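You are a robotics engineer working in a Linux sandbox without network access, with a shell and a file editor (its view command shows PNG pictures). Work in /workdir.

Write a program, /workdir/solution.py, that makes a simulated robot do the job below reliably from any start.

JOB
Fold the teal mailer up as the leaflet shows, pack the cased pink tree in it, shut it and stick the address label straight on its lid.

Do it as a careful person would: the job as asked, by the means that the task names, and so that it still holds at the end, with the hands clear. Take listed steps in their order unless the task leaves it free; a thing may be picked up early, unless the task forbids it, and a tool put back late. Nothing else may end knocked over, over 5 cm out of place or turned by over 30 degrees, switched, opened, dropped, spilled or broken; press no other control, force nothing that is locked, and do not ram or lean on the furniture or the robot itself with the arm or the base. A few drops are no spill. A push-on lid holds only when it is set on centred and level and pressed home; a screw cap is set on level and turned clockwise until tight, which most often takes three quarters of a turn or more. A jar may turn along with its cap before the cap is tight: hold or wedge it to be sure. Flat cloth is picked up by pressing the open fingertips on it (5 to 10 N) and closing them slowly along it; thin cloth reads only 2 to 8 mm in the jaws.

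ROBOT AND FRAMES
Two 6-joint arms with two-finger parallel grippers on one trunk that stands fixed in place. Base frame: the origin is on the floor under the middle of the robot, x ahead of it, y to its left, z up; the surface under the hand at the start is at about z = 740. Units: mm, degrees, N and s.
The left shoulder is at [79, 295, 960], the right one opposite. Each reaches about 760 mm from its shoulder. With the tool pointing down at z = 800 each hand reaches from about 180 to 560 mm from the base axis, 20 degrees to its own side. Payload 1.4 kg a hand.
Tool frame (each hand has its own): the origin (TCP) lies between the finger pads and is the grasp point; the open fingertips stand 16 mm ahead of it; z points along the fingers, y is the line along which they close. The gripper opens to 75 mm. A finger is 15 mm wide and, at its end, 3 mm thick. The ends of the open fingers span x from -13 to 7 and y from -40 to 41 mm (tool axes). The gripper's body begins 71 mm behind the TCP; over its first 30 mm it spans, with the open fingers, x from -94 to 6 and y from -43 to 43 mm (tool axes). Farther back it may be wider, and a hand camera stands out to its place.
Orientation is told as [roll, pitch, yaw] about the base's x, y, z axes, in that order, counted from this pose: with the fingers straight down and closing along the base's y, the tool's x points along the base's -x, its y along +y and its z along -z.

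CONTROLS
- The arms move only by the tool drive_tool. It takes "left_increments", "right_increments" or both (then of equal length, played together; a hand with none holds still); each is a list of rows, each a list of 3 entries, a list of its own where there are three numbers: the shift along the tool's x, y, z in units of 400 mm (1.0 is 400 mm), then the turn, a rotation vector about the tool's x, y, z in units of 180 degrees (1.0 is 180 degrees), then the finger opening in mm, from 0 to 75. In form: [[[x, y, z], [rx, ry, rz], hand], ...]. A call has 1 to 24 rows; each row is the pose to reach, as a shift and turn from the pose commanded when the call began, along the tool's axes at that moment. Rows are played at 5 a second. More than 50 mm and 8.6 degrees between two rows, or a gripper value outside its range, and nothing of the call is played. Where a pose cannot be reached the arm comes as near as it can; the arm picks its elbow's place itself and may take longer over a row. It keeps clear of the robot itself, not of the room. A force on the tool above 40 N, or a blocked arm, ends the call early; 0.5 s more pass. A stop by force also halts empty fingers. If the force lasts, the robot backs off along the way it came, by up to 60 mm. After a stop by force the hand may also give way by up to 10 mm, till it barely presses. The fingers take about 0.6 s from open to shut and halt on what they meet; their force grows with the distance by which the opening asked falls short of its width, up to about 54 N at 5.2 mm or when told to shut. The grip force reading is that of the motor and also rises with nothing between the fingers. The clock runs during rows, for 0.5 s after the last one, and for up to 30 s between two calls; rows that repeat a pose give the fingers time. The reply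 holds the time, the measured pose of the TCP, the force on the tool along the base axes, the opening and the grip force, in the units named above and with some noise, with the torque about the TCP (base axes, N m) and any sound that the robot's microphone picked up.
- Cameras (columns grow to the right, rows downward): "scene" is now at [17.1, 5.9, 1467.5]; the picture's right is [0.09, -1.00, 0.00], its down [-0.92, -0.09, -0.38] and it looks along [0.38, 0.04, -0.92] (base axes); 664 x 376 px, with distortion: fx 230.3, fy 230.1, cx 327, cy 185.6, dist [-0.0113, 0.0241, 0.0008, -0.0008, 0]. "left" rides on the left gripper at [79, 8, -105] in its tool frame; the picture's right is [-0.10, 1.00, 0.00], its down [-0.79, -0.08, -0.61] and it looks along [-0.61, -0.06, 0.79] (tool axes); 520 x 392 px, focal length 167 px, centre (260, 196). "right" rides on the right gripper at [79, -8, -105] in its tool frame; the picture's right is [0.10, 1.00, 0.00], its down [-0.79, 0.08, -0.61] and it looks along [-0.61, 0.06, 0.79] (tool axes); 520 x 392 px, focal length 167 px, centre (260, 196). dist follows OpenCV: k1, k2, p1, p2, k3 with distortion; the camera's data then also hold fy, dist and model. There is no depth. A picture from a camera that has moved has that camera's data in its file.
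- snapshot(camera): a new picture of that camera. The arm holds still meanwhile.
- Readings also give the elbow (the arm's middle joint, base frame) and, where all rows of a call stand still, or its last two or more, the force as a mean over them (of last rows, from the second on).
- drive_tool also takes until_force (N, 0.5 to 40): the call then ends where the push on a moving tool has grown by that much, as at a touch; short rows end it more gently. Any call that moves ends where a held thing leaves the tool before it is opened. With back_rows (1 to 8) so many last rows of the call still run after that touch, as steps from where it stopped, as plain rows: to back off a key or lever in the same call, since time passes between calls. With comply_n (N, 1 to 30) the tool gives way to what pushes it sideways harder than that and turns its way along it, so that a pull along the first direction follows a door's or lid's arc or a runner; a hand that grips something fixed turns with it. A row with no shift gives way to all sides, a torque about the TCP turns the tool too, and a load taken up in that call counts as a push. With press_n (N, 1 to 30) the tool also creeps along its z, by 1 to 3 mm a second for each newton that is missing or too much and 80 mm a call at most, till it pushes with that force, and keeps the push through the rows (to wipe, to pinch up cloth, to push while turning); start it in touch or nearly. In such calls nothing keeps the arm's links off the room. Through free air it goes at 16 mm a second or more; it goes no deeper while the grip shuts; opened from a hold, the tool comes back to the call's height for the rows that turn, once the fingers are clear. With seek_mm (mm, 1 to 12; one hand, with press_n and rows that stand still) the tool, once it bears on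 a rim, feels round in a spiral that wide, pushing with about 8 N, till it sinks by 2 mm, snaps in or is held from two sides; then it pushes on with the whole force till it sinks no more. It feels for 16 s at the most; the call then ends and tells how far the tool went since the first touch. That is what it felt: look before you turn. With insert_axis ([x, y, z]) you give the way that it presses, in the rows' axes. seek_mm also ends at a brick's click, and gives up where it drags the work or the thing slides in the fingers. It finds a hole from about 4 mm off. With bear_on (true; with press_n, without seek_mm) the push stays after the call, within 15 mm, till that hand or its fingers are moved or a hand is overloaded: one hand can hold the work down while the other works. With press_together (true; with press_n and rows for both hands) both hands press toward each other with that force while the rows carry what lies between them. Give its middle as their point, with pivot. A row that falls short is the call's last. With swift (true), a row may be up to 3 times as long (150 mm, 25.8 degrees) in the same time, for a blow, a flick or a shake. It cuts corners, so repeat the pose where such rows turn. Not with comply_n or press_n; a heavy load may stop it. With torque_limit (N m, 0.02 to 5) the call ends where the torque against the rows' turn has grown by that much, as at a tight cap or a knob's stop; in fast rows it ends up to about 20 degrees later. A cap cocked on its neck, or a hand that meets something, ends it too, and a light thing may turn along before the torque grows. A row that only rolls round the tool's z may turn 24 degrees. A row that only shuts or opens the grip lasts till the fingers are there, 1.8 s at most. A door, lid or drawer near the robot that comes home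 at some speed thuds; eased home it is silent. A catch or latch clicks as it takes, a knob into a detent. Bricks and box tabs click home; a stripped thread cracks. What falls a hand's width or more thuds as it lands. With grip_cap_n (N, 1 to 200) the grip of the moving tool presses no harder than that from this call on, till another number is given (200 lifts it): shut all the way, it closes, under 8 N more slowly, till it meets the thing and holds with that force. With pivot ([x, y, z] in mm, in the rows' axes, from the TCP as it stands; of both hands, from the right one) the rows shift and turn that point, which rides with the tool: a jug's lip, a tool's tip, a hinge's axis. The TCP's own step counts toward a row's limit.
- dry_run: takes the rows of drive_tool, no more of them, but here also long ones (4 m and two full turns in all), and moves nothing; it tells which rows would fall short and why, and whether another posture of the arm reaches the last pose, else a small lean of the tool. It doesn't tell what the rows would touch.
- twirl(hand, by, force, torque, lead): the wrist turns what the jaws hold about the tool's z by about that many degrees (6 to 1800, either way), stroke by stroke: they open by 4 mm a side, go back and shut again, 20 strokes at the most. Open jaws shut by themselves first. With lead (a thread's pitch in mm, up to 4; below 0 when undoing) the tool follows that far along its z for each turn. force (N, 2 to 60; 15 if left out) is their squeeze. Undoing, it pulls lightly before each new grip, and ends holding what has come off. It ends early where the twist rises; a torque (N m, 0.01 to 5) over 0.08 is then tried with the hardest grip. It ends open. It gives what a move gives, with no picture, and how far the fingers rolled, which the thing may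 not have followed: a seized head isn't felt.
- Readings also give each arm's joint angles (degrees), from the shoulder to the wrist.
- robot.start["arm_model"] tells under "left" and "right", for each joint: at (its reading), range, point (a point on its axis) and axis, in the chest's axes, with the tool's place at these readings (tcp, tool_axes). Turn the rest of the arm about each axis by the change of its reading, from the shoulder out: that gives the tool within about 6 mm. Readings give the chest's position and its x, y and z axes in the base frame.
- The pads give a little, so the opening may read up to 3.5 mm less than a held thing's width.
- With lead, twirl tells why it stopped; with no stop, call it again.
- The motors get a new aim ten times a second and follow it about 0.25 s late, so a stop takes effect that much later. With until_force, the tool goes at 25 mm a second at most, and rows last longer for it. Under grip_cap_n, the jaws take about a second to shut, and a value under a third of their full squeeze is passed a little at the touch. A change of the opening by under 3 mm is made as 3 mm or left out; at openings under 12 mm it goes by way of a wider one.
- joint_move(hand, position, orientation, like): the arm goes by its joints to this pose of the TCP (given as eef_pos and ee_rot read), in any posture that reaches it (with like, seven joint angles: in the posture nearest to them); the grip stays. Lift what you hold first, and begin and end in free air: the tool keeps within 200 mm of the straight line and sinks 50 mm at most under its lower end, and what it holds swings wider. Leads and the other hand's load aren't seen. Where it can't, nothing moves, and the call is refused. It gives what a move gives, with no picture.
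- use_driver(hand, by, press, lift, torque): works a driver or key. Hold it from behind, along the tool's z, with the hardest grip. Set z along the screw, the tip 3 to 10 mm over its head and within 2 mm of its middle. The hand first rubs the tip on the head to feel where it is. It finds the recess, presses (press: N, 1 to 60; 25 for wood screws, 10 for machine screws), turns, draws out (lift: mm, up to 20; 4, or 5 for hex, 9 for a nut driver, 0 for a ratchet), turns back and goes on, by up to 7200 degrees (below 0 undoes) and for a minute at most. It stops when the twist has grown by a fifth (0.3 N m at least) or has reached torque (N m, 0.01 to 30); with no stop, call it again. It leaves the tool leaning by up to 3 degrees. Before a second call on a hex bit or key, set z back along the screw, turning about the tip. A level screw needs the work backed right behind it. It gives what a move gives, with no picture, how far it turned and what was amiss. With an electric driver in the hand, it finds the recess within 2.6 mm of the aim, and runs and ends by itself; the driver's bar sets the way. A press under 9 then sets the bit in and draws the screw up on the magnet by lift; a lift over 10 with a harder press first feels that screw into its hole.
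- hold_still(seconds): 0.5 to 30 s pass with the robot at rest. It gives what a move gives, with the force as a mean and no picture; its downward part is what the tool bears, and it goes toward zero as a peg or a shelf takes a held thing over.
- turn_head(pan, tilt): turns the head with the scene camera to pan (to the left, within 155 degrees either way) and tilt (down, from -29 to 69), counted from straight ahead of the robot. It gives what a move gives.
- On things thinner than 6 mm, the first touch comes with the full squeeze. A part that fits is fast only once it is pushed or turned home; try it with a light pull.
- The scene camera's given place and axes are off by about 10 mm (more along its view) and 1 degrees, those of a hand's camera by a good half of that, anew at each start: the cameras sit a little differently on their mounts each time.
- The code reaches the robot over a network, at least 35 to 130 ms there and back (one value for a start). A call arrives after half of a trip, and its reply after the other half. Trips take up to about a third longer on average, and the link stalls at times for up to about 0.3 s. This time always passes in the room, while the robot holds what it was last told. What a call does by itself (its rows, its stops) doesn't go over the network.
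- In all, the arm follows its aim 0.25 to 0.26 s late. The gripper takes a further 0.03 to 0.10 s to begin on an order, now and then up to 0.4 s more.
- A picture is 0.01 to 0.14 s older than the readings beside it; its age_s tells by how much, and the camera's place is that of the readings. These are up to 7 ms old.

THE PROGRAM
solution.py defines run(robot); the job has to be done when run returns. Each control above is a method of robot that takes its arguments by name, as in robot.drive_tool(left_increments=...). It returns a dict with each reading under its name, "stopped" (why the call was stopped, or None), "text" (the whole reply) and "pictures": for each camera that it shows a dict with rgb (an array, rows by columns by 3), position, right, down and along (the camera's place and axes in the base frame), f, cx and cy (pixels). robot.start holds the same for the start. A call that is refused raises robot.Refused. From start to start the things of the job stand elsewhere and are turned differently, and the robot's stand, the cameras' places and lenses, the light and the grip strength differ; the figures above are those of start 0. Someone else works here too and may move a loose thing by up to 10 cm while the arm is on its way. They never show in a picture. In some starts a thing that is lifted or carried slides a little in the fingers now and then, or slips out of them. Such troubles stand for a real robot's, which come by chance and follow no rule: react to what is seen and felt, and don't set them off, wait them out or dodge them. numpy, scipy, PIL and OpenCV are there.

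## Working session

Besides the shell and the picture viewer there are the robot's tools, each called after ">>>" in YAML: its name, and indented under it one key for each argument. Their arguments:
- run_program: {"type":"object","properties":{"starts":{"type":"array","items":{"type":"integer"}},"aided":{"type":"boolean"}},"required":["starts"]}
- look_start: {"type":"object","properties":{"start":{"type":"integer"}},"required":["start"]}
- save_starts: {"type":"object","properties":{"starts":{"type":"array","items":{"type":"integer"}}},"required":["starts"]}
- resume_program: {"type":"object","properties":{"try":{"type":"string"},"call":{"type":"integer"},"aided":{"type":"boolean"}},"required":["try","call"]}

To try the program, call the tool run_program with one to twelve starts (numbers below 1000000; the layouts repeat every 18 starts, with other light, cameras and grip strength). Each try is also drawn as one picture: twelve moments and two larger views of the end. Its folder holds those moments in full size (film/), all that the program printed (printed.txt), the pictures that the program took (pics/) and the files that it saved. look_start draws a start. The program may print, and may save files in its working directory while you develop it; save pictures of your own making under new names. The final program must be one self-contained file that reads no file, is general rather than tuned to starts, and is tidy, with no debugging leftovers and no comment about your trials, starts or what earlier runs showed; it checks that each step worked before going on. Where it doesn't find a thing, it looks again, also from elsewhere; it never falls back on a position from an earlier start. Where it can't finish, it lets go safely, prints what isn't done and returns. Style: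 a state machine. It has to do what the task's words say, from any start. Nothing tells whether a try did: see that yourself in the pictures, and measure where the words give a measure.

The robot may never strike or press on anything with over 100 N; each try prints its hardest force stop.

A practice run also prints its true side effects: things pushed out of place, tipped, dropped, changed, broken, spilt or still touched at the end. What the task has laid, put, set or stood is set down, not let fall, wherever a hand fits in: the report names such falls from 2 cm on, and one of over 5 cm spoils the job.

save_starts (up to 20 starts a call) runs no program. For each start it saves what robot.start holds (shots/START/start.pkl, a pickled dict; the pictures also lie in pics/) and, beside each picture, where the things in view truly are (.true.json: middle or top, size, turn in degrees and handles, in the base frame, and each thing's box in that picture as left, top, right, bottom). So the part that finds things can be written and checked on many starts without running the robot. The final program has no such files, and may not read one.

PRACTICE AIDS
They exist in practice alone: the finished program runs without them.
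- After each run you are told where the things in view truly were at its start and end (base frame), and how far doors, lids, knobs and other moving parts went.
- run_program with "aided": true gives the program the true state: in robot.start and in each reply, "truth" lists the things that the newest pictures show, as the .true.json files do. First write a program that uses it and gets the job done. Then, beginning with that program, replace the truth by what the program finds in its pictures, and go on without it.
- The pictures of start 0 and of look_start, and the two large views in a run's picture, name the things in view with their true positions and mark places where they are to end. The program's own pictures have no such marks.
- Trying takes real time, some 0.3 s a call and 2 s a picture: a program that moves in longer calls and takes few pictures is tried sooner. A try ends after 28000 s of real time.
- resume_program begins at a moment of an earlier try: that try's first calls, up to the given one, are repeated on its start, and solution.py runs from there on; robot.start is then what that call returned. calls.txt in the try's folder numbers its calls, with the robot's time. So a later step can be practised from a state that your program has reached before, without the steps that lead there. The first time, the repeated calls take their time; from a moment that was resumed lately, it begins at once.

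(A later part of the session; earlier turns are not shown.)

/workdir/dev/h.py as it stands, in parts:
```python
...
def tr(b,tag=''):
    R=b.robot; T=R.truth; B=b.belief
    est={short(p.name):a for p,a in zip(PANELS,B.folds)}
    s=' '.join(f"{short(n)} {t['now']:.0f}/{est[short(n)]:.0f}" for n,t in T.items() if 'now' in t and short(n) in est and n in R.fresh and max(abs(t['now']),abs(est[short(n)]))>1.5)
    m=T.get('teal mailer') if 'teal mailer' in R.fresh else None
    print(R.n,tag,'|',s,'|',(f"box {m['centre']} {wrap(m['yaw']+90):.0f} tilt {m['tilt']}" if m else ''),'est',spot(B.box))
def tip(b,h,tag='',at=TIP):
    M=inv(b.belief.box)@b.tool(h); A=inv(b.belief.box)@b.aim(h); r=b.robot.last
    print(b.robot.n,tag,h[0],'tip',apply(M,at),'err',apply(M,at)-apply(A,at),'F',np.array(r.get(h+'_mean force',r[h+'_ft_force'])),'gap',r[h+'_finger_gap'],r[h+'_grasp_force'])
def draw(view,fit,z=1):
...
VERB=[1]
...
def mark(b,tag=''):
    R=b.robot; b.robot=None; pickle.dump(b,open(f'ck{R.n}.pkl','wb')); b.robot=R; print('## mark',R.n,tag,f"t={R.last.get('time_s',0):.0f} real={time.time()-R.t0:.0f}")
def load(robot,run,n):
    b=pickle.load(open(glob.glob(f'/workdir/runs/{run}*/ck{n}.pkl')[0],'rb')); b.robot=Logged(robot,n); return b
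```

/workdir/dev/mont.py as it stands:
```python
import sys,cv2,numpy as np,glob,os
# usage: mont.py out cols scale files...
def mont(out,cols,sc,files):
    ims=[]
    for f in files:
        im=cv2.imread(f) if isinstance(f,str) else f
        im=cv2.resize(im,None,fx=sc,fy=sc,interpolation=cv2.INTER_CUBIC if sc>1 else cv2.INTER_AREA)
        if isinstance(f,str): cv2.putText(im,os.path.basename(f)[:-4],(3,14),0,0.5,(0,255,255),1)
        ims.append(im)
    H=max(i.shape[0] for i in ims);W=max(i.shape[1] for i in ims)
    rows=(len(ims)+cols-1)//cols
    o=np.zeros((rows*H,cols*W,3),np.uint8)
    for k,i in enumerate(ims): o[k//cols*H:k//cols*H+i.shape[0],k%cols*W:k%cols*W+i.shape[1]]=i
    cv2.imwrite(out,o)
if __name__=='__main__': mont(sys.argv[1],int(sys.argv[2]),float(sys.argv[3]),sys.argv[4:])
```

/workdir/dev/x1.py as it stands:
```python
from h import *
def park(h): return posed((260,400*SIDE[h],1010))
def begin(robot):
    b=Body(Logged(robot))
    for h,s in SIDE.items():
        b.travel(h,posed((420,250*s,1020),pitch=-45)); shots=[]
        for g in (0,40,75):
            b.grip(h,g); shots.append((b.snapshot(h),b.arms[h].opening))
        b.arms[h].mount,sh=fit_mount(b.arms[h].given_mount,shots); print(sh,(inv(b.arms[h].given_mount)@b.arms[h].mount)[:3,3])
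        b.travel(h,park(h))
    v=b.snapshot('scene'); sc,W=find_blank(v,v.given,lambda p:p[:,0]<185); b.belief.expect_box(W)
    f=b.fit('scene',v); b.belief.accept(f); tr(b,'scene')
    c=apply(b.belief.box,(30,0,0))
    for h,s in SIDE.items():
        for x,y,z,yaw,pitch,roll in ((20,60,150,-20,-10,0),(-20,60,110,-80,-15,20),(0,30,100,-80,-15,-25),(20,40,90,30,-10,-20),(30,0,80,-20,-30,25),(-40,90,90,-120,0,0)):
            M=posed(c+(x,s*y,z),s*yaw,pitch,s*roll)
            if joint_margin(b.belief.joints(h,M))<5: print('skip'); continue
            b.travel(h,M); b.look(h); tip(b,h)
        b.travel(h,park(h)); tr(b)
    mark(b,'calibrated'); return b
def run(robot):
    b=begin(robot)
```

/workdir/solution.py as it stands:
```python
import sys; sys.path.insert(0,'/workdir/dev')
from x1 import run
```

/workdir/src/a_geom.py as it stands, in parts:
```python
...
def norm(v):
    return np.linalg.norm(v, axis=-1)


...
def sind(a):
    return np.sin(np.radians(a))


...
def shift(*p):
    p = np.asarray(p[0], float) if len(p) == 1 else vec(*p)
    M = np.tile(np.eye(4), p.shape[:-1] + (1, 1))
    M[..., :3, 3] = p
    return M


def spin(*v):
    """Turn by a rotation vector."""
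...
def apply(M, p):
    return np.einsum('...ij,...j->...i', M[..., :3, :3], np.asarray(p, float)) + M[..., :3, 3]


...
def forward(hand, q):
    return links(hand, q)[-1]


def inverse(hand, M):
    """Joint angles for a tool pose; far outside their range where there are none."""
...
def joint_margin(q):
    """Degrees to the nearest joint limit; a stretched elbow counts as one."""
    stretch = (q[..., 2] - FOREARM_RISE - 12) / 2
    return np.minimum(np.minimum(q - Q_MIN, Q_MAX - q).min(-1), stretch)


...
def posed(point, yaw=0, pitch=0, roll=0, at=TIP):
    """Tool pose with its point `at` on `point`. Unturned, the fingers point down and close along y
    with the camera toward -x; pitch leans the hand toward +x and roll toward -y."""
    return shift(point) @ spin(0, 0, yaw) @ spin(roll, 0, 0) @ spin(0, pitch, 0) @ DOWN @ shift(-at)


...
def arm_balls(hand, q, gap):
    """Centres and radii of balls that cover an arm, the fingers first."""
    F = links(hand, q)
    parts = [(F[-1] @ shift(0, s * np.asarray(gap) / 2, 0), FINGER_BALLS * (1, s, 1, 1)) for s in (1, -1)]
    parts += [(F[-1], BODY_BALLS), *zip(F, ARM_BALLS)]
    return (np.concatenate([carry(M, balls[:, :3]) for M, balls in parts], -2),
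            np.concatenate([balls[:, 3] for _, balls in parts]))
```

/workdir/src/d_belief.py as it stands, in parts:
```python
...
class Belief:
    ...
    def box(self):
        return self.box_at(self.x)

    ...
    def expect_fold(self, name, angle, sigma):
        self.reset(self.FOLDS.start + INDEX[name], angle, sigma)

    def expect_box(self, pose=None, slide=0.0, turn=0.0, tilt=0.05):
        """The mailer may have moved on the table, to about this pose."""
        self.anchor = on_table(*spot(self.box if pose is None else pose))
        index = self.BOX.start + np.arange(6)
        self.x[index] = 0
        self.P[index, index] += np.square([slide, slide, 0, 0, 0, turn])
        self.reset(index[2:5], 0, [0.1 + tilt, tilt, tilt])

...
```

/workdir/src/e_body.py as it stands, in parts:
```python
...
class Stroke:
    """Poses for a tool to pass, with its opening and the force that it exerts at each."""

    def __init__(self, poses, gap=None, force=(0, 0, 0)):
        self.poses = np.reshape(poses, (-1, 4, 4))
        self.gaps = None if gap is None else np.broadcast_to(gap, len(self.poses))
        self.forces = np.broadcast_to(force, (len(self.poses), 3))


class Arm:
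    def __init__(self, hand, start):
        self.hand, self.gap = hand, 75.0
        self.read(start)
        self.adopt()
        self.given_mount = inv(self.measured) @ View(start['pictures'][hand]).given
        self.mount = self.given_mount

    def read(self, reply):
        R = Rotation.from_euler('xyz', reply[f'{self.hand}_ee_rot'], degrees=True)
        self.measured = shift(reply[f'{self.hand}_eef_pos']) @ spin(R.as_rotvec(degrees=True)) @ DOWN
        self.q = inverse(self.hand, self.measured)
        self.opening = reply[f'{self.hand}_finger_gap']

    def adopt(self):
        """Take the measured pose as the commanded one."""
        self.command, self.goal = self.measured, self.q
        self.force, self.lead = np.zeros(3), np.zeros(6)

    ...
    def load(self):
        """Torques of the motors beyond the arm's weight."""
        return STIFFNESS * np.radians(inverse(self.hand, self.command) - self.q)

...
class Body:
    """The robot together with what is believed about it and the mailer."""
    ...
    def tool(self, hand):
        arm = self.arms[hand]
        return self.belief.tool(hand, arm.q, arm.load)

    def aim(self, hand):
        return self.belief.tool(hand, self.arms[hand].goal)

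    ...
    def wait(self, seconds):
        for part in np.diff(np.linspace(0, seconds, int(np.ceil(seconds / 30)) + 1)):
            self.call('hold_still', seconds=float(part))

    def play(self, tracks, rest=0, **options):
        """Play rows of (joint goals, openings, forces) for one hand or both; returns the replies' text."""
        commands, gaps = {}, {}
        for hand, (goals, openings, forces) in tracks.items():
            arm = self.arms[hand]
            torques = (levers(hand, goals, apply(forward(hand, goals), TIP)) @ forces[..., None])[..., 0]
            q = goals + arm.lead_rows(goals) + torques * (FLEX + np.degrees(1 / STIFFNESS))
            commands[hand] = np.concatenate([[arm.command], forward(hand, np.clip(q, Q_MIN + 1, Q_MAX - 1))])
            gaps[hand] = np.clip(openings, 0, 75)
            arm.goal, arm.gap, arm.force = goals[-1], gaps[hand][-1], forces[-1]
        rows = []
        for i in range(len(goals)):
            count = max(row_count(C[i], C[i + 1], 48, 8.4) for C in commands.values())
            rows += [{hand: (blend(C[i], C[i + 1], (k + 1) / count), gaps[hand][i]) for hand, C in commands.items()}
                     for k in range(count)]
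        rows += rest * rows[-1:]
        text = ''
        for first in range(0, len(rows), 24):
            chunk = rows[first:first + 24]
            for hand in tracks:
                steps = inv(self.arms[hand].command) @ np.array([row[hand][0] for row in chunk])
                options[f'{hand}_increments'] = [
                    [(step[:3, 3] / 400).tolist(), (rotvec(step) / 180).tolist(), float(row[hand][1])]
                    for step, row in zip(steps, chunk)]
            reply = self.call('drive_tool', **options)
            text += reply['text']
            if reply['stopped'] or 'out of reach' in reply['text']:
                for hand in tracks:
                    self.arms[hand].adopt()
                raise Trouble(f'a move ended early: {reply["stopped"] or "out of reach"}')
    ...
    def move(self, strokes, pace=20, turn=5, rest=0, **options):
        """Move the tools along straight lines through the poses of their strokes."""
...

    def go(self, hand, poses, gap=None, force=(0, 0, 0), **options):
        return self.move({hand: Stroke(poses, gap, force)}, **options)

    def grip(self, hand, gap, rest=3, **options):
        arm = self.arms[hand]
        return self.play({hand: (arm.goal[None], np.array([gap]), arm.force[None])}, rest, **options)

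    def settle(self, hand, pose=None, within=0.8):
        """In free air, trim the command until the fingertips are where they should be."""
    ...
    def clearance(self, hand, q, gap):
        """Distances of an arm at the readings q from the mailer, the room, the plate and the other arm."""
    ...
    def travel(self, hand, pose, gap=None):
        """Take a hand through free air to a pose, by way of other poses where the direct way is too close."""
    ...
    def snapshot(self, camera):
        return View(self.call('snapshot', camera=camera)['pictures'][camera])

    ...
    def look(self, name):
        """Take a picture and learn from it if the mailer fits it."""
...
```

>>> run_program:
  starts: [8]
  aided: true

```text
start 8: the program ran to its end; ended at 65 s after 39 calls; force stops 0; side effects: none; picture: runs/025_start8/film.png
truly, at the start (base frame, mm): teal mailer middle [401.0, 14.0, 741.0], turned -96.0 degrees; cased pink tree middle [578.0, 191.0, 760.0], turned 142.0 degrees; teal mailer inside top [405.0, 14.0, 743.0], turned -96.0 degrees; address label middle [566.0, -280.0, 815.0], turned -73.0 degrees; orange carnelian tree middle [371.0, 485.0, 772.0], turned -90.0 degrees; yellow citrine tree middle [406.0, 425.0, 772.0], turned -90.0 degrees; purple amethyst tree middle [451.0, 485.0, 772.0], turned -90.0 degrees; blue sodalite tree middle [486.0, 425.0, 772.0], turned -90.0 degrees; stepped side middle [483.0, 551.0, 850.0], turned -90.0 degrees; stepped side middle [483.0, 599.0, 850.0], turned -90.0 degrees; slotted block middle [484.0, 575.0, 750.0], turned -90.0 degrees; green aventurine tree middle [536.0, 485.0, 772.0], turned -90.0 degrees; new roller middle [531.0, -750.0, 766.0], turned -90.0 degrees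; roller cradle middle [531.0, -745.0, 752.0], turned -90.0 degrees; red garnet tree middle [571.0, 425.0, 772.0], turned -90.0 degrees; teal mailer left inner wall middle [421.0, 195.0, 741.0], turned to 0.0 degrees (shut 90.0, open 0.0)
truly, at the end (base frame, mm): teal mailer middle [401.0, 14.0, 741.0], turned -96.0 degrees; cased pink tree middle [578.0, 191.0, 760.0], turned 142.0 degrees; teal mailer inside top [405.0, 14.0, 743.0], turned -96.0 degrees; address label middle [566.0, -280.0, 815.0], turned -73.0 degrees; orange carnelian tree middle [371.0, 485.0, 772.0], turned -90.0 degrees; yellow citrine tree middle [406.0, 425.0, 772.0], turned -90.0 degrees; purple amethyst tree middle [451.0, 485.0, 772.0], turned -90.0 degrees; blue sodalite tree middle [486.0, 425.0, 772.0], turned -90.0 degrees; stepped side middle [483.0, 551.0, 850.0], turned -90.0 degrees; green aventurine tree middle [536.0, 485.0, 772.0], turned -90.0 degrees; stepped side middle [483.0, 599.0, 850.0], turned -90.0 degrees; teal mailer right inner wall middle [381.0, -166.0, 741.0], turned to 0.0 degrees (shut 90.0, open 0.0); teal mailer left inner wall middle [421.0, 195.0, 741.0], turned to 0.0 degrees (shut 90.0, open 0.0); slotted block middle [484.0, 575.0, 750.0], turned -90.0 degrees; teal mailer left front ear middle [327.0, 134.0, 741.0], turned to -0.0 degrees (shut 90.0, open 0.0); red garnet tree middle [571.0, 425.0, 772.0], turned -90.0 degrees
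truly, parts that move: teal mailer left inner wall turns from 90 (shut) to 0 (open) degrees: 0 at the start, 0 to 0 on the way, 0 at the end; teal mailer left wall top turns from 90 (shut) to 0 (open) degrees: 0 at the start, 0 to 0 on the way, 0 at the end; teal mailer left outer wall turns from 90 (shut) to 0 (open) degrees: -0 at the start, -0 to -0 on the way, -0 at the end; teal mailer left front ear turns from 90 (shut) to 0 (open) degrees: -0 at the start, -0 to -0 on the way, -0 at the end; teal mailer left back ear turns from 90 (shut) to 0 (open) degrees: 0 at the start, 0 to 0 on the way, 0 at the end; teal mailer right inner wall turns from 90 (shut) to 0 (open) degrees: 0 at the start, 0 to 0 on the way, 0 at the end; teal mailer right wall top turns from 90 (shut) to 0 (open) degrees: 0 at the start, 0 to 0 on the way, 0 at the end; teal mailer right outer wall turns from 90 (shut) to 0 (open) degrees: -0 at the start, -0 to -0 on the way, -0 at the end
0.9409722222222222 [ 4.6  2.9 -8.3]
0.9305555555555556 [ 1.9  1.2 14.2]
   fit 17 scene 0.95 489 [ -8.  -21.4   2.4   0.7  -0.6   1.5]
17 scene |  | box [401.0, 14.0, 741.0] -6 tilt 0 est [397.9   5.3  -5.6]
   fit 19 left 0.86 426 [ -3.2 -10.   -0.5  -2.2  -0.1   3.1]
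19  l tip [ 40.5  50.8 149.5] err [-1.  -0.5 -0.6] F [-1.9  0.2 -0.5] gap 75.0 0.1
   fit 21 left 0.85 399 [ 0.7  0.4 -0.1  0.3  0.3  0.3]
21  l tip [ -0.2  54.5 108.1] err [-1.4  0.2 -1.6] F [ 1.9 -0.4  0.3] gap 75.0 0.1
skip
   fit 23 left 0.78 348 [ 0.5  0.6 -0.1  0.1 -0.4 -0.2]
23  l tip [44.4 36.7 89. ] err [ 0.2 -0.4 -1.1] F [-1.5 -0.1 -0.1] gap 75.0 0.2
   fit 25 left 0.74 250 [ 0.1  0.6 -1.   0.1  0.   0.2]
25  l tip [57.  -1.5 80.8] err [-0.5 -0.4  1.5] F [-1.6  1.   0. ] gap 75.0 0.0
   fit 27 left 0.77 354 [-0.1 -0.7 -0.3  0.2  0.2 -0. ]
27  l tip [-23.1  79.8  89.4] err [-0.8 -0.4 -0.7] F [-0.2  0.2  0.5] gap 75.0 0.1
28  |  | box [401.0, 14.0, 741.0] -6 tilt 0 est [401.   10.2  -6.2]
   fit 30 right 0.91 427 [ 1.  -0.1  0.7 -0.3 -0.2 -1.3]
30  r tip [ 53.  -61.3 150.6] err [-1.8  1.4 -0.2] F [-2.3 -1.7 -1.4] gap 75.0 0.1
   fit 32 right 0.81 391 [-0.8 -2.  -1.  -0.1  0.3  0. ]
32  r tip [ 12.5 -68.6 108.1] err [-0.9 -0.4 -0.9] F [1.6 0.9 0.3] gap 75.0 0.0
skip
   fit 34 right 0.78 310 [ 0.7 -0.6  0.  -0.2 -0.2  0.1]
34  r tip [ 52.8 -41.8  90.4] err [-0.5 -0.6  0.3] F [-2.4 -1.1  0.2] gap 75.0 0.0
   fit 36 right 0.80 260 [-0.5  0.2 -0.9  0.1  0.   0.1]
36  r tip [57.7 -0.4 79.5] err [-0.1  0.1  0.1] F [-0.7 -0.1  0.6] gap 75.0 0.1
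   fit 38 right 0.84 357 [-0.5  1.1 -0.  -0.   0.1  0.1]
38  r tip [ -2.7 -98.3  88.9] err [-1.  -0.4 -1.1] F [ 1.   0.6 -0.3] gap 75.0 0.1
39  |  | box [401.0, 14.0, 741.0] -6 tilt 0 est [400.4   9.8  -6.3]
## mark 39 calibrated t=65 real=47
```

```bash
cd /workdir/src
python3 - <<'E'
s=open('e_body.py').read()
s=s.replace("""    def __init__(self, poses, gap=None, force=(0, 0, 0)):
        self.poses = np.reshape(poses, (-1, 4, 4))
""","""    def __init__(self, poses, gap=None, force=(0, 0, 0), at=None):
        self.poses, self.at = np.reshape(poses, (-1, 4, 4)), at
""")
s=s.replace('''"""Poses for a tool to pass, with its opening and the force that it exerts at each."""''','''"""Poses for a tool to pass, with its opening and the force that its point `at` exerts at each."""''')
s=s.replace("self.force, self.lead = np.zeros(3), np.zeros(6)","self.force, self.contact, self.lead = np.zeros(3), TIP, np.zeros(6)")
s=s.replace("apply(forward(hand, goals), TIP)) @ forces","apply(forward(hand, goals), arm.contact)) @ forces")
s=s.replace("""            arm = self.arms[hand]
            gaps = np.full(""","""            arm = self.arms[hand]
            arm.contact = arm.contact if stroke.at is None else stroke.at
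            gaps = np.full(""")
s=s.replace("""force=(0, 0, 0), **options):
        return self.move({hand: Stroke(poses, gap, force)}, **options)""","""force=(0, 0, 0), at=None, **options):
        return self.move({hand: Stroke(poses, gap, force, at)}, **options)""")
open('e_body.py','w').write(s)
E
cat > ../dev/x2.py <<'E'
from h import *
from x1 import park
def pinch(b,h,name,C,width,flip=0,pitch=0,press=14,cap=12,top=45,inset=4):
    "C: crease frame in the box frame (y outward)"
    W=b.belief.box; g=min(75,(width+inset+8)/1.04); sg=-1 if flip else 1
    def P(roll,z,g,y=-inset): return b.belief.box@C@shift(0,y,z)@spin(roll,0,0)@posed((0,0,0),180*flip,pitch,at=np.array([-1,-sg*g*.52,16]))
    b.travel(h,P(-3,40,g,-inset-3),g); b.look(h)
    b.go(h,P(-3,8,g,-inset-3)); b.settle(h); tip(b,h,'above')
    at=np.array([-1,-sg*g*.52,16])
    b.go(h,[P(-3,2.6,g,-inset-3)]*2,force=[(0,0,0),(0,0,-press)],at=at,rest=2); tip(b,h,'pressed')
    b.grip(h,0,rest=5,grip_cap_n=cap); tip(b,h,'shut')
    g2=b.arms[h].opening; y=-inset-3+(g-g2)*.52
    try:
        for r in (10,25,top):
            b.go(h,P(r,2.6+2.5*sind(r),g2,y),force=(0,0,-press),turn=3,rest=1); tip(b,h,f'roll {r}'); b.snapshot('scene'); tr(b)
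    except Trouble as e: print(e)
    b.grip(h,75,grip_cap_n=200); b.go(h,shift(0,0,30)@b.aim(h))
def run(robot):
    b=load(robot,'025',39); VERB[0]=0
    pinch(b,'left','left inner',shift(0,146.1,0),62.4)
    b.belief.expect_box(None,4,2); b.belief.expect_fold('left inner',10,8); b.belief.expect_fold('left top',10,8)
    b.travel('left',park('left')); b.look('scene'); tr(b)
    pinch(b,'right','right fear',shift(-82,-84.7,0)@spin(0,0,180),53.4,flip=1,top=50)
    b.belief.expect_box(None,4,2); b.belief.expect_fold('right front ear',22,10)
    b.travel('right',park('right')); b.look('scene'); tr(b)
    mark(b)
E
echo "import sys; sys.path.insert(0,'/workdir/dev')
from x2 import run" > ../solution.py
```

```text
(no output)
```

>>> resume_program:
  try: "025_start8"
  call: 39
  aided: true

```text
start 8: the program crashed; ended at 65 s after 0 calls; force stops 0; side effects: none; picture: runs/026_start8/film.png
truly, at the start (base frame, mm): teal mailer middle [401.0, 14.0, 741.0], turned -96.0 degrees; cased pink tree middle [578.0, 191.0, 760.0], turned 142.0 degrees; teal mailer inside top [405.0, 14.0, 743.0], turned -96.0 degrees; address label middle [566.0, -280.0, 815.0], turned -73.0 degrees; orange carnelian tree middle [371.0, 485.0, 772.0], turned -90.0 degrees; yellow citrine tree middle [406.0, 425.0, 772.0], turned -90.0 degrees; purple amethyst tree middle [451.0, 485.0, 772.0], turned -90.0 degrees; blue sodalite tree middle [486.0, 425.0, 772.0], turned -90.0 degrees; stepped side middle [483.0, 551.0, 850.0], turned -90.0 degrees; stepped side middle [483.0, 599.0, 850.0], turned -90.0 degrees; slotted block middle [484.0, 575.0, 750.0], turned -90.0 degrees; green aventurine tree middle [536.0, 485.0, 772.0], turned -90.0 degrees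; new roller middle [531.0, -750.0, 766.0], turned -90.0 degrees; roller cradle middle [531.0, -745.0, 752.0], turned -90.0 degrees; red garnet tree middle [571.0, 425.0, 772.0], turned -90.0 degrees; teal mailer left inner wall middle [421.0, 195.0, 741.0], turned to 0.0 degrees (shut 90.0, open 0.0)
truly, at the end (base frame, mm): teal mailer middle [401.0, 14.0, 741.0], turned -96.0 degrees; cased pink tree middle [578.0, 191.0, 760.0], turned 142.0 degrees; teal mailer inside top [405.0, 14.0, 743.0], turned -96.0 degrees; address label middle [566.0, -280.0, 815.0], turned -73.0 degrees; orange carnelian tree middle [371.0, 485.0, 772.0], turned -90.0 degrees; yellow citrine tree middle [406.0, 425.0, 772.0], turned -90.0 degrees; purple amethyst tree middle [451.0, 485.0, 772.0], turned -90.0 degrees; blue sodalite tree middle [486.0, 425.0, 772.0], turned -90.0 degrees; stepped side middle [483.0, 551.0, 850.0], turned -90.0 degrees; green aventurine tree middle [536.0, 485.0, 772.0], turned -90.0 degrees; stepped side middle [483.0, 599.0, 850.0], turned -90.0 degrees; teal mailer right inner wall middle [381.0, -166.0, 741.0], turned to 0.0 degrees (shut 90.0, open 0.0); teal mailer left inner wall middle [421.0, 195.0, 741.0], turned to 0.0 degrees (shut 90.0, open 0.0); slotted block middle [484.0, 575.0, 750.0], turned -90.0 degrees; teal mailer left front ear middle [327.0, 134.0, 741.0], turned to -0.0 degrees (shut 90.0, open 0.0); red garnet tree middle [571.0, 425.0, 772.0], turned -90.0 degrees
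truly, parts that move: teal mailer left inner wall turns from 90 (shut) to 0 (open) degrees: 0 at the start, 0 to 0 on the way, 0 at the end; teal mailer left wall top turns from 90 (shut) to 0 (open) degrees: 0 at the start, 0 to 0 on the way, 0 at the end; teal mailer left outer wall turns from 90 (shut) to 0 (open) degrees: -0 at the start, -0 to -0 on the way, -0 at the end; teal mailer left front ear turns from 90 (shut) to 0 (open) degrees: -0 at the start, -0 to -0 on the way, -0 at the end; teal mailer left back ear turns from 90 (shut) to 0 (open) degrees: 0 at the start, 0 to 0 on the way, 0 at the end; teal mailer right inner wall turns from 90 (shut) to 0 (open) degrees: 0 at the start, 0 to 0 on the way, 0 at the end; teal mailer right wall top turns from 90 (shut) to 0 (open) degrees: 0 at the start, 0 to 0 on the way, 0 at the end; teal mailer right outer wall turns from 90 (shut) to 0 (open) degrees: -0 at the start, -0 to -0 on the way, -0 at the end
Traceback (most recent call last):
  File "/workdir/dev/x2.py", line 20, in run
    pinch(b,'left','left inner',shift(0,146.1,0),62.4)
    ~~~~~^^^^^^^^^^^^^^^^^^^^^^^^^^^^^^^^^^^^^^^^^^^^^
  File "/workdir/dev/x2.py", line 7, in pinch
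    b.travel(h,P(-3,40,g,-inset-3),g); b.look(h)
    ~~~~~~~~^^^^^^^^^^^^^^^^^^^^^^^^^
  File "/workdir/src/e_body.py", line 185, in travel
    self.grip(hand, gap, rest=2)
    ~~~~~~~~~^^^^^^^^^^^^^^^^^^^
  File "/workdir/src/e_body.py", line 153, in grip
    return self.play({hand: (arm.goal[None], np.array([gap]), arm.force[None])}, rest, **options)
           ~~~~~~~~~^^^^^^^^^^^^^^^^^^^^^^^^^^^^^^^^^^^^^^^^^^^^^^^^^^^^^^^^^^^^^^^^^^^^^^^^^^^^^
  File "/workdir/src/e_body.py", line 97, in play
    torques = (levers(hand, goals, apply(forward(hand, goals), arm.contact)) @ forces[..., None])[..., 0]
                                                               ^^^^^^^^^^^
AttributeError: 'Arm' object has no attribute 'contact'
```

```bash
cd /workdir/dev
cat >> h.py <<'E'
Arm.contact=TIP
class Refused(Exception): pass
class Mock:
    "perfectly tracking robot without pictures"
    Refused=Refused; mock=True
    def __init__(s): s.start=pickle.load(open('/workdir/shots/8/start.pkl','rb')); s.t=0; s.rows=[]; s.b=None; s.cmd={h:Arm(h,s.start).command for h in SIDE}; s.gap={h:75 for h in SIDE}
    def reply(s):
        r={'time_s':s.t,'stopped':None,'text':''}
        for h in SIDE:
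            M=s.cmd[h]
            if s.b and norm(s.b.arms[h].force)>0: M=forward(h,s.b.arms[h].goal)
            r.update({h+'_eef_pos':M[:3,3],h+'_ee_rot':Rotation.from_matrix((M@DOWN)[:3,:3]).as_euler('xyz',degrees=True),h+'_finger_gap':s.gap[h],h+'_ft_force':[0,0,0],h+'_grasp_force':0})
        return r
    def hold_still(s,seconds): s.t+=seconds; return s.reply()
    def turn_head(s,**k): return s.reply()
    def snapshot(s,camera):
        p=dict(s.start['pictures'][camera])
        if camera in SIDE:
            C=s.cmd[camera]@Arm(camera,s.start).given_mount; p.update(position=C[:3,3],right=C[:3,0],down=C[:3,1],along=C[:3,2])
        return {'pictures':{camera:p},'text':''}
    def drive_tool(s,**k):
        for h in SIDE:
            R=k.get(h+'_increments')
            if not R: continue
            assert len(R)<=24
            M=np.array([s.cmd[h]@shift(np.array(r[0])*400)@spin(np.array(r[1])*180) for r in R]); q=inverse(h,M)
            c,rad=arm_balls(h,q,np.array([r[2] for r in R])); d=((c@PLATE[:,:3].T+PLATE[:,3]).max(-1)-rad).min()
            if joint_margin(q).min()<1.5 or d<3: print('  MOCK limit',h,joint_margin(q).min().round(1),'plate',d.round(1),q[joint_margin(q).argmin()])
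            s.cmd[h]=M[-1]; s.gap[h]=R[-1][2]
        s.t+=.2*len(R or k.get('left_increments'))+.5; return s.reply()
class NoFit:
    share=1.;good=True;agrees=np.ones(99,bool);rims=None;change=np.zeros(23);gain=np.zeros((59,23));prior=spread=np.eye(23)
    def support(s,n): return 50,50
_fit2=Body.fit
Body.fit=lambda s,n,v: NoFit() if getattr(getattr(s.robot,'r',None),'mock',0) is True else _fit2(s,n,v)
_load=load
def load(robot,run,n):
    b=_load(robot,run,n)
    if getattr(robot,'mock',0) is True: robot.b=b; robot.cmd={h:b.arms[h].command for h in SIDE}
    return b
def sol(mod): open('/workdir/solution.py','w').write(f"import sys; sys.path.insert(0,'/workdir/dev')\nfrom {mod} import run\n")
E
cat > m.sh <<'E'
#!/bin/bash
# run a module on the mock robot and make it the program
mkdir -p /tmp/mock; cd /tmp/mock; python3 -c "
import sys; sys.path.insert(0,'/workdir/dev')
import h,$1
h.sol('$1'); $1.run(h.Mock()); print('mock ok')" 2>&1 | ${2:-grep -v -E "tip|est"} | tail -${3:-15}
E
chmod +x m.sh; sed -i "s/'right fear'/'right front ear'/" x2.py; ./m.sh x2
```

```text
  MOCK limit left 1.3 plate 110.0 [-22.   -0.5  94.8  86.7  91.9 -24.9]
  MOCK limit left 1.3 plate 85.4 [-21.9  -0.7  94.8  86.7  91.7 -24.9]
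the right hand cannot follow its path
## mark 77  t=43 real=1
mock ok
```

```bash
cd /workdir/dev; python3 - <<'E'
from h import *
print('tip distance from J1: range of radial lean (+ away), camera toward the base; margin 4')
for z in (0,60,150,250):
  s=f'z={z}: '
  for d in (200,250,300,350,400,450,500,550,600,650,700):
    p=np.arange(-80,81); m=joint_margin(inverse('left',posed((60+d,300,740+z),0,p)))>4
    s+=f' {d}:'+(f'{p[m].min()}..{p[m].max()}' if m.any() else '-')
  print(s)
print('camera sideways (yaw 90), lean by roll')
for z in (0,60,150):
  s=f'z={z}: '
  for d in (200,250,300,350,400,450,500,550,600,650,700):
    p=np.arange(-80,81); m=joint_margin(inverse('left',posed((60+d,300,740+z),90,0,p)))>4
    s+=f' {d}:'+(f'{p[m].min()}..{p[m].max()}' if m.any() else '-')
  print(s)
print('sideways lean (roll) limit, yaw 0, at pitch 0,-20,-40')
for pt in (0,-20,-40):
  s=f'p={pt}: '
  for d in (200,250,300,350,400,450,500,550,600,650):
    p=np.arange(0,81); m=joint_margin(inverse('left',posed((60+d,300,760),0,pt,p)))>4
    s+=f' {d}:'+(f'{p[m].min()}..{p[m].max()}' if m.any() else '-')
  print(s)
E
```

```text
tip distance from J1: range of radial lean (+ away), camera toward the base; margin 4
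z=0:  200:-27..56 250:-38..46 300:-54..37 350:-59..28 400:-64..19 450:-69..7 500:-74..-4 550:-80..-15 600:-80..-26 650:-80..-38 700:-80..-52
z=60:  200:-34..51 250:-43..41 300:-53..32 350:-66..23 400:-70..15 450:-74..6 500:-79..-6 550:-80..-17 600:-80..-28 650:-80..-39 700:-80..-52
z=150:  200:-58..33 250:-59..26 300:-64..19 350:-74..13 400:-80..6 450:-80..-2 500:-80..-12 550:-80..-22 600:-80..-33 650:-80..-43 700:-80..-55
z=250:  200:-70..3 250:-80..2 300:-80..0 350:-80..-4 400:-80..-9 450:-80..-14 500:-80..-23 550:-80..-32 600:-80..-42 650:-80..-52 700:-80..-63
camera sideways (yaw 90), lean by roll
z=0:  200:-19..58 250:-31..49 300:-48..41 350:-54..33 400:-59..25 450:-65..16 500:-71..5 550:-77..-6 600:-80..-17 650:-80..-29 700:-80..-43
z=60:  200:-50..51 250:-35..42 300:-46..35 350:-60..27 400:-65..20 450:-70..13 500:-75..3 550:-80..-8 600:-80..-19 650:-80..-30 700:-80..-43
z=150:  200:-49..31 250:-50..26 300:-56..21 350:-67..16 400:-76..10 450:-79..4 500:-80..-3 550:-80..-13 600:-80..-24 650:-80..-35 700:-80..-47
sideways lean (roll) limit, yaw 0, at pitch 0,-20,-40
p=0:  200:0..80 250:0..75 300:0..72 350:0..67 400:0..61 450:0..45 500:- 550:- 600:- 650:-
p=-20:  200:0..80 250:0..80 300:0..80 350:0..80 400:0..80 450:0..80 500:0..80 550:0..48 600:- 650:-
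p=-40:  200:34..80 250:7..80 300:0..80 350:0..80 400:0..80 450:0..80 500:0..80 550:0..80 600:0..80 650:0..47
```

```bash
cd /workdir/dev; sed -i 's/def park(h): return posed((260,400\*SIDE\[h\],1010))/def park(h): return posed((300,430*SIDE[h],1020),25*SIDE[h],-20)/' x1.py
python3 - <<'E'
s=open('x2.py').read()
s=s.replace("at=np.array([-1,-sg*g*.52,16]))","at=np.array([x0,-sg*g*.52,16]))").replace("at=np.array([-1,-sg*g*.52,16])\n","at=np.array([x0,-sg*g*.52,16])\n").replace("sg=-1 if flip else 1","sg=-1 if flip else 1; x0=5 if pitch<0 else -1")
s=s.replace("shift(-82,-84.7,0)@spin(0,0,180),53.4,flip=1,top=50)","shift(-78,-84.7,0)@spin(0,0,180),53.4,flip=1,top=45,pitch=-25)")
open('x2.py','w').write(s)
E
./m.sh x2
```

```text
  MOCK limit right 8.5 plate -6.9 [-16.4   1.1  98.4  79.5  91.3 -17.3]
  MOCK limit right 41.6 plate -7.3 [ 43.4  23.5 133.4   4.3 106.3  46.5]
  MOCK limit right 41.9 plate -5.5 [ 43.3  23.1 133.1   4.4 106.1  46.3]
  MOCK limit right 41.7 plate -6.7 [ 43.3  23.4 133.3   4.4 106.2  46.4]
  MOCK limit right 41.9 plate -5.4 [ 43.3  23.1 133.1   4.4 106.2  46.4]
  MOCK limit right 41.7 plate -6.7 [ 43.3  23.4 133.3   4.4 106.2  46.4]
  MOCK limit right 39.0 plate -32.8 [ 43.3  28.7 136.    6.  106.4  45.3]
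  MOCK limit right 39.0 plate -32.8 [ 43.3  28.7 136.    6.  106.4  45.3]
  MOCK limit right 41.7 plate -30.1 [ 44.4  29.7 133.3   9.3 108.1  46. ]
  MOCK limit right 40.2 plate -22.3 [ 52.3  45.9 106.1  39.4 120.8  54.4]
  MOCK limit right 22.5 plate -14.7 [ 56.2  64.6  79.7  65.5 128.2  63.8]
  MOCK limit right 22.5 plate -8.4 [ 56.2  64.6  79.7  65.5 128.2  63.8]
  MOCK limit right 14.2 plate -4.1 [ 56.   56.2  79.3  73.8 131.7  61.9]
## mark 79  t=45 real=1
mock ok
```

>>> resume_program:
  try: "025_start8"
  call: 39
  aided: true

```text
start 8: the program crashed; ended at 101 s after 24 calls; force stops 0; side effects: none; picture: runs/027_start8/film.png
truly, at the start (base frame, mm): teal mailer middle [401.0, 14.0, 741.0], turned -96.0 degrees; cased pink tree middle [578.0, 191.0, 760.0], turned 142.0 degrees; teal mailer inside top [405.0, 14.0, 743.0], turned -96.0 degrees; address label middle [566.0, -280.0, 815.0], turned -73.0 degrees; orange carnelian tree middle [371.0, 485.0, 772.0], turned -90.0 degrees; yellow citrine tree middle [406.0, 425.0, 772.0], turned -90.0 degrees; purple amethyst tree middle [451.0, 485.0, 772.0], turned -90.0 degrees; blue sodalite tree middle [486.0, 425.0, 772.0], turned -90.0 degrees; stepped side middle [483.0, 551.0, 850.0], turned -90.0 degrees; stepped side middle [483.0, 599.0, 850.0], turned -90.0 degrees; slotted block middle [484.0, 575.0, 750.0], turned -90.0 degrees; green aventurine tree middle [536.0, 485.0, 772.0], turned -90.0 degrees; new roller middle [531.0, -750.0, 766.0], turned -90.0 degrees; roller cradle middle [531.0, -745.0, 752.0], turned -90.0 degrees; red garnet tree middle [571.0, 425.0, 772.0], turned -90.0 degrees; teal mailer left inner wall middle [421.0, 195.0, 741.0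], turned to 0.0 degrees (shut 90.0, open 0.0)
truly, at the end (base frame, mm): teal mailer middle [401.0, 14.0, 742.0], turned -96.0 degrees; cased pink tree middle [578.0, 191.0, 760.0], turned 142.0 degrees; teal mailer inside top [405.0, 13.0, 743.0], turned -96.0 degrees; address label middle [566.0, -280.0, 815.0], turned -73.0 degrees; teal mailer right front ear middle [303.0, -87.0, 742.0], turned to 0.0 degrees (shut 90.0, open 0.0); teal mailer right outer wall middle [388.0, -103.0, 742.0], turned to 0.0 degrees (shut 90.0, open 0.0); teal mailer right wall top middle [385.0, -135.0, 742.0], turned to -0.0 degrees (shut 90.0, open 0.0); teal mailer right inner wall middle [382.0, -167.0, 742.0], turned to -0.0 degrees (shut 90.0, open 0.0); teal mailer front wall middle [314.0, 23.0, 742.0], turned to 0.0 degrees (shut 90.0, open 0.0); teal mailer right back ear middle [475.0, -106.0, 742.0], turned to 0.0 degrees (shut 90.0, open 0.0); teal mailer back wall middle [489.0, 4.0, 742.0], turned to -0.0 degrees (shut 90.0, open 0.0); teal mailer left front ear middle [327.0, 133.0, 742.0], turned to 0.0 degrees (shut 90.0, open 0.0); teal mailer left outer wall middle [413.0, 131.0, 742.0], turned to 0.0 degrees (shut 90.0, open 0.0); teal mailer right lid wing middle [565.0, -103.0, 742.0], turned to 0.0 degrees (shut 90.0, open 0.0); orange carnelian tree middle [371.0, 485.0, 772.0], turned -90.0 degrees; teal mailer left wall top middle [417.0, 163.0, 742.0], turned to -0.2 degrees (shut 90.0, open 0.0)
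truly, parts that move: teal mailer left inner wall turns from 90 (shut) to 0 (open) degrees: 0 at the start, -0.1 to 45.3 on the way, 18.2 at the end; teal mailer right inner wall turns from 90 (shut) to 0 (open) degrees: 0 at the start, 0 to 0 on the way, -0 at the end; teal mailer left front ear turns from 90 (shut) to 0 (open) degrees: -0 at the start, -0 to -0 on the way, 0 at the end; teal mailer left wall top turns from 90 (shut) to 0 (open) degrees: 0 at the start, -0.3 to 4.1 on the way, -0.2 at the end; teal mailer left outer wall turns from 90 (shut) to 0 (open) degrees: -0 at the start, -0.1 to -0 on the way, 0 at the end; teal mailer left back ear turns from 90 (shut) to 0 (open) degrees: 0 at the start, 0 to 0 on the way, 0 at the end; teal mailer left lid wing turns from 90 (shut) to 0 (open) degrees: 0 at the start, 0 to 0 on the way, 0 at the end; teal mailer front wall turns from 90 (shut) to 0 (open) degrees: 0 at the start, 0 to 0 on the way, 0 at the end
47 above l tip [ -1.1 176.5   4.6] err [-1.   0.2 -1.4] F [-0.1  0.5 -1.3] gap 72.0 0.1
48 pressed l tip [  0.5 177.6   2. ] err [0.5 1.4 1.4] F [ 0.2 -1.2 16.1] gap 71.8 0.2
49 shut l tip [  0.3 177.3   1.9] err [0.3 1.1 1.3] F [ 0.2 -0.2 16.1] gap 66.0 7.4
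50 roll 10 l tip [ -0.2 178.8   9.4] err [-0.1  3.   0.4] F [ 3.6  0.4 13.1] gap 56.2 6.2
51  | Linner 10/-0 Ltop 3/-0 | box [401.0, 15.0, 742.0] -6 tilt 0 est [399.7   9.8  -6.2]
52 roll 25 l tip [ -0.7 177.1  16.5] err [-0.6  4.  -1.7] F [ 1.2  1.2 13.5] gap 52.4 14.6
53  | Linner 26/-0 Ltop 3/-0 | box [401.0, 14.0, 742.0] -6 tilt 0 est [399.7   9.8  -6.2]
54 roll 45 l tip [ -1.5 171.4  25.3] err [-1.4  5.1 -3.4] F [ 1.2  0.5 11. ] gap 51.4 9.3
55  | Linner 45/-0 Ltop 4/-0 | box [401.0, 14.0, 742.0] -6 tilt 0 est [399.7   9.8  -6.2]
59  | Linner 18/9 | box [401.0, 14.0, 742.0] -6 tilt 0 est [400.1   9.3  -6. ]
  !! 63 right hand out of reach, approached as far as the arm can: row 2 (row 2: the arm would meet the robot's body; short by 13.0 mm and 0.0 degrees)
Traceback (most recent call last):
  File "/workdir/dev/x2.py", line 23, in run
    pinch(b,'right','right front ear',shift(-78,-84.7,0)@spin(0,0,180),53.4,flip=1,top=45,pitch=-25)
    ~~~~~^^^^^^^^^^^^^^^^^^^^^^^^^^^^^^^^^^^^^^^^^^^^^^^^^^^^^^^^^^^^^^^^^^^^^^^^^^^^^^^^^^^^^^^^^^^
  File "/workdir/dev/x2.py", line 8, in pinch
    b.go(h,P(-3,8,g,-inset-3)); b.settle(h); tip(b,h,'above')
    ~~~~^^^^^^^^^^^^^^^^^^^^^^
  File "/workdir/src/e_body.py", line 149, in go
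    return self.move({hand: Stroke(poses, gap, force, at)}, **options)
           ~~~~~~~~~^^^^^^^^^^^^^^^^^^^^^^^^^^^^^^^^^^^^^^^^^^^^^^^^^^
  File "/workdir/src/e_body.py", line 146, in move
    return self.play({hand: [np.concatenate(p) for p in zip(*parts[hand])] for hand in parts}, rest, **options)
           ~~~~~~~~~^^^^^^^^^^^^^^^^^^^^^^^^^^^^^^^^^^^^^^^^^^^^^^^^^^^^^^^^^^^^^^^^^^^^^^^^^^^^^^^^^^^^^^^^^^^
  File "/workdir/src/e_body.py", line 121, in play
    raise Trouble(f'a move ended early: {reply["stopped"] or "out of reach"}')
e_body.Trouble: a move ended early: out of reach
```

```bash
cd /workdir/dev; python3 - <<'E'
s=open('h.py').read()
s=s.replace("""    b=pickle.load(open(glob.glob(f'/workdir/runs/{run}*/ck{n}.pkl')[0],'rb')); b.robot""","""    f=glob.glob(f'/workdir/runs/{run}*/ck{n}.pkl')+glob.glob(f'/workdir/runs/{run}*/fit{n:03d}.pkl'); b=pickle.load(open(f[0],'rb'))
    if isinstance(b,tuple): b=b[0]
    b.robot""")
s=s.replace("            if joint_margin(q).min()<1.5","""            if s.b:
                cl=s.b.clearance(h,s.b.arms[h].goal,R[-1][2])
                if cl[1]<-2 or cl[3]<-8: print('  MOCK clear',h,cl)
            if joint_margin(q).min()<1.5""")
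open('h.py','w').write(s)
E
cat > x3.py <<'E'
from h import *
from x1 import park
def run(robot):
    b=load(robot,'027',59); VERB[0]=0; h='left'; n='left inner'
    b.belief.expect_fold(n,18,2); b.belief.expect_fold('left top',0,1)
    def P(a,r=35,dz=0): return b.belief.box@shift(-8,153,1.3+dz)@spin(a,0,0)@posed((0,r,0),0,-25,-90)
    b.travel(h,P(33,65,-10),30); b.look(h); tr(b)
    b.go(h,P(33),rest=1); tip(b,h); b.grip(h,0,grip_cap_n=25,rest=5); tip(b,h); b.snapshot('scene'); tr(b)
    a0=33
    for dwell in (0,30,60,120):
        t=time.time()
        b.go(h,[P(a) for a in np.linspace(a0,140,12)],force=(0,0,-2),rest=1); tip(b,h); b.snapshot('scene'); tr(b,'top')
        if dwell: b.wait(dwell)
        b.go(h,[P(a) for a in np.linspace(140,88,6)]); b.grip(h,30); b.snapshot('scene'); tr(b,f'dwell {dwell} real {time.time()-t:.0f}'); a0=88
        b.grip(h,0,rest=5)
    b.grip(h,30); b.wait(60); b.snapshot('scene'); tr(b,'later')
    b.go(h,P(88,90)); mark(b)
E
./m.sh x3
```

```text
## mark 101  t=321 real=1
mock ok
```

>>> resume_program:
  try: "027_start8"
  call: 59
  aided: true

```text
start 8: the program ran to its end; ended at 432 s after 42 calls; force stops 0; side effects: none; picture: runs/028_start8/film.png
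truly, at the start (base frame, mm): teal mailer middle [401.0, 14.0, 741.0], turned -96.0 degrees; cased pink tree middle [578.0, 191.0, 760.0], turned 142.0 degrees; teal mailer inside top [405.0, 14.0, 743.0], turned -96.0 degrees; address label middle [566.0, -280.0, 815.0], turned -73.0 degrees; orange carnelian tree middle [371.0, 485.0, 772.0], turned -90.0 degrees; yellow citrine tree middle [406.0, 425.0, 772.0], turned -90.0 degrees; purple amethyst tree middle [451.0, 485.0, 772.0], turned -90.0 degrees; blue sodalite tree middle [486.0, 425.0, 772.0], turned -90.0 degrees; stepped side middle [483.0, 551.0, 850.0], turned -90.0 degrees; stepped side middle [483.0, 599.0, 850.0], turned -90.0 degrees; slotted block middle [484.0, 575.0, 750.0], turned -90.0 degrees; green aventurine tree middle [536.0, 485.0, 772.0], turned -90.0 degrees; new roller middle [531.0, -750.0, 766.0], turned -90.0 degrees; roller cradle middle [531.0, -745.0, 752.0], turned -90.0 degrees; red garnet tree middle [571.0, 425.0, 772.0], turned -90.0 degrees; teal mailer left inner wall middle [421.0, 195.0, 741.0], turned to 0.0 degrees (shut 90.0, open 0.0)
truly, at the end (base frame, mm): teal mailer middle [405.0, 14.0, 742.0], turned -96.0 degrees; cased pink tree middle [578.0, 191.0, 760.0], turned 142.0 degrees; teal mailer inside top [409.0, 13.0, 743.0], turned -96.0 degrees; address label middle [566.0, -280.0, 815.0], turned -73.0 degrees; teal mailer left inner wall middle [422.0, 170.0, 770.0], turned to 80.9 degrees (shut 90.0, open 0.0); teal mailer left wall top middle [421.0, 163.0, 742.0], turned to 1.3 degrees (shut 90.0, open 0.0); teal mailer left outer wall middle [418.0, 131.0, 742.0], turned to 0.1 degrees (shut 90.0, open 0.0); teal mailer left front ear middle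 [331.0, 134.0, 742.0], turned to 0.1 degrees (shut 90.0, open 0.0); teal mailer left back ear middle [503.0, 114.0, 742.0], turned to 0.0 degrees (shut 90.0, open 0.0); teal mailer front wall middle [318.0, 24.0, 742.0], turned to 0.4 degrees (shut 90.0, open 0.0); teal mailer back wall middle [492.0, 4.0, 742.0], turned to -0.1 degrees (shut 90.0, open 0.0); teal mailer left lid wing middle [590.0, 92.0, 742.0], turned to 0.0 degrees (shut 90.0, open 0.0); yellow citrine tree middle [406.0, 425.0, 772.0], turned -90.0 degrees; teal mailer lid middle [578.0, -6.0, 742.0], turned to 0.1 degrees (shut 90.0, open 0.0); blue sodalite tree middle [486.0, 425.0, 772.0], turned -90.0 degrees; teal mailer right outer wall middle [392.0, -103.0, 742.0], turned to 0.0 degrees (shut 90.0, open 0.0)
truly, parts that move: teal mailer left inner wall turns from 90 (shut) to 0 (open) degrees: 0 at the start, -0.1 to 135.8 on the way, 80.9 at the end; teal mailer right inner wall turns from 90 (shut) to 0 (open) degrees: 0 at the start, 0 to 0 on the way, -0 at the end; teal mailer left front ear turns from 90 (shut) to 0 (open) degrees: -0 at the start, -0 to 0.1 on the way, 0.1 at the end; teal mailer left wall top turns from 90 (shut) to 0 (open) degrees: 0 at the start, -0.3 to 7.5 on the way, 1.3 at the end; teal mailer left outer wall turns from 90 (shut) to 0 (open) degrees: -0 at the start, -0.1 to 0.2 on the way, 0.1 at the end; teal mailer left back ear turns from 90 (shut) to 0 (open) degrees: 0 at the start, 0 to 0 on the way, 0 at the end; teal mailer left lid wing turns from 90 (shut) to 0 (open) degrees: 0 at the start, 0 to 0 on the way, 0 at the end; teal mailer front wall turns from 90 (shut) to 0 (open) degrees: 0 at the start, 0 to 0.4 on the way, 0.4 at the end
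   fit 62 left 0.38 55 [ 0.   0.6  0.1 -0.   0.  -0.1]
62  | Linner 18/18 | box [401.0, 14.0, 742.0] -6 tilt 0 est [399.7   9.8  -6.2]
63  l tip [ -9.5 182.3  20.4] err [-1.4 -0.1  0.1] F [-0.8  1.   1.2] gap 29.6 0.2
64  l tip [-10.2 180.8  21.7] err [-2.1 -1.6  1.3] F [-0.6 -0.   0.7] gap 2.2 29.2
65  | Linner 28/18 Ltop 4/0 | box [401.0, 11.0, 741.0] -6 tilt 0 est [399.7   9.8  -6.2]
66  l tip [ -8.5 124.9  26.4] err [-0.5 -1.3  2.6] F [-0.5  0.4  3.9] gap 2.2 28.5
67 top | Linner 132/18 Ltop 8/0 | box [402.0, 13.0, 742.0] -7 tilt 0 est [399.7   9.8  -6.2]
70 dwell 0 real 20 | Linner 72/18 | box [403.0, 13.0, 742.0] -6 tilt 0 est [399.7   9.8  -6.2]
72  l tip [ -7.6 125.4  25.5] err [ 0.4 -0.8  1.7] F [ 0.7 -1.1  3.1] gap 2.2 30.1
73 top | Linner 134/18 Ltop 6/0 | box [404.0, 14.0, 742.0] -6 tilt 0 est [399.7   9.8  -6.2]
77 dwell 30 real 49 | Linner 80/18 | box [403.0, 12.0, 742.0] -6 tilt 0 est [399.7   9.8  -6.2]
79  l tip [ -8.7 126.3  24.9] err [-0.7  0.1  1.1] F [-0.4  2.2  4.1] gap 2.2 28.0
80 top | Linner 135/18 Ltop 5/0 | box [404.0, 14.0, 742.0] -6 tilt 0 est [399.7   9.8  -6.2]
85 dwell 60 real 91 | Linner 80/18 | box [404.0, 13.0, 742.0] -7 tilt 0 est [399.7   9.8  -6.2]
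87  l tip [ -7.5 126.7  24.9] err [0.5 0.5 1.1] F [-0.7  1.3  1.7] gap 2.2 28.1
88 top | Linner 136/18 Ltop 5/0 | box [406.0, 14.0, 742.0] -6 tilt 0 est [399.7   9.8  -6.2]
95 dwell 120 real 155 | Linner 81/18 | box [405.0, 13.0, 742.0] -6 tilt 0 est [399.7   9.8  -6.2]
100 later | Linner 81/18 | box [405.0, 14.0, 742.0] -6 tilt 0 est [399.7   9.8  -6.2]
## mark 101  t=432 real=371
```

```bash
cd /workdir/runs; stat -c '%y %n' 024_start8/pics/000_left.png 024_start10/pics/000_left.png 024_start8/log.pkl 024_start10/log.pkl; python3 ../dev/mont.py ../w/a.png 2 0.9 028_start8/fit062_left.jpg 025_start8/fit025_left.jpg
```

```text
1970-01-01 00:00:00.000000000 +0000 024_start8/pics/000_left.png
1970-01-01 00:00:00.000000000 +0000 024_start10/pics/000_left.png
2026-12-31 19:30:29.118582632 +0000 024_start8/log.pkl
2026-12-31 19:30:32.230582781 +0000 024_start10/log.pkl
```

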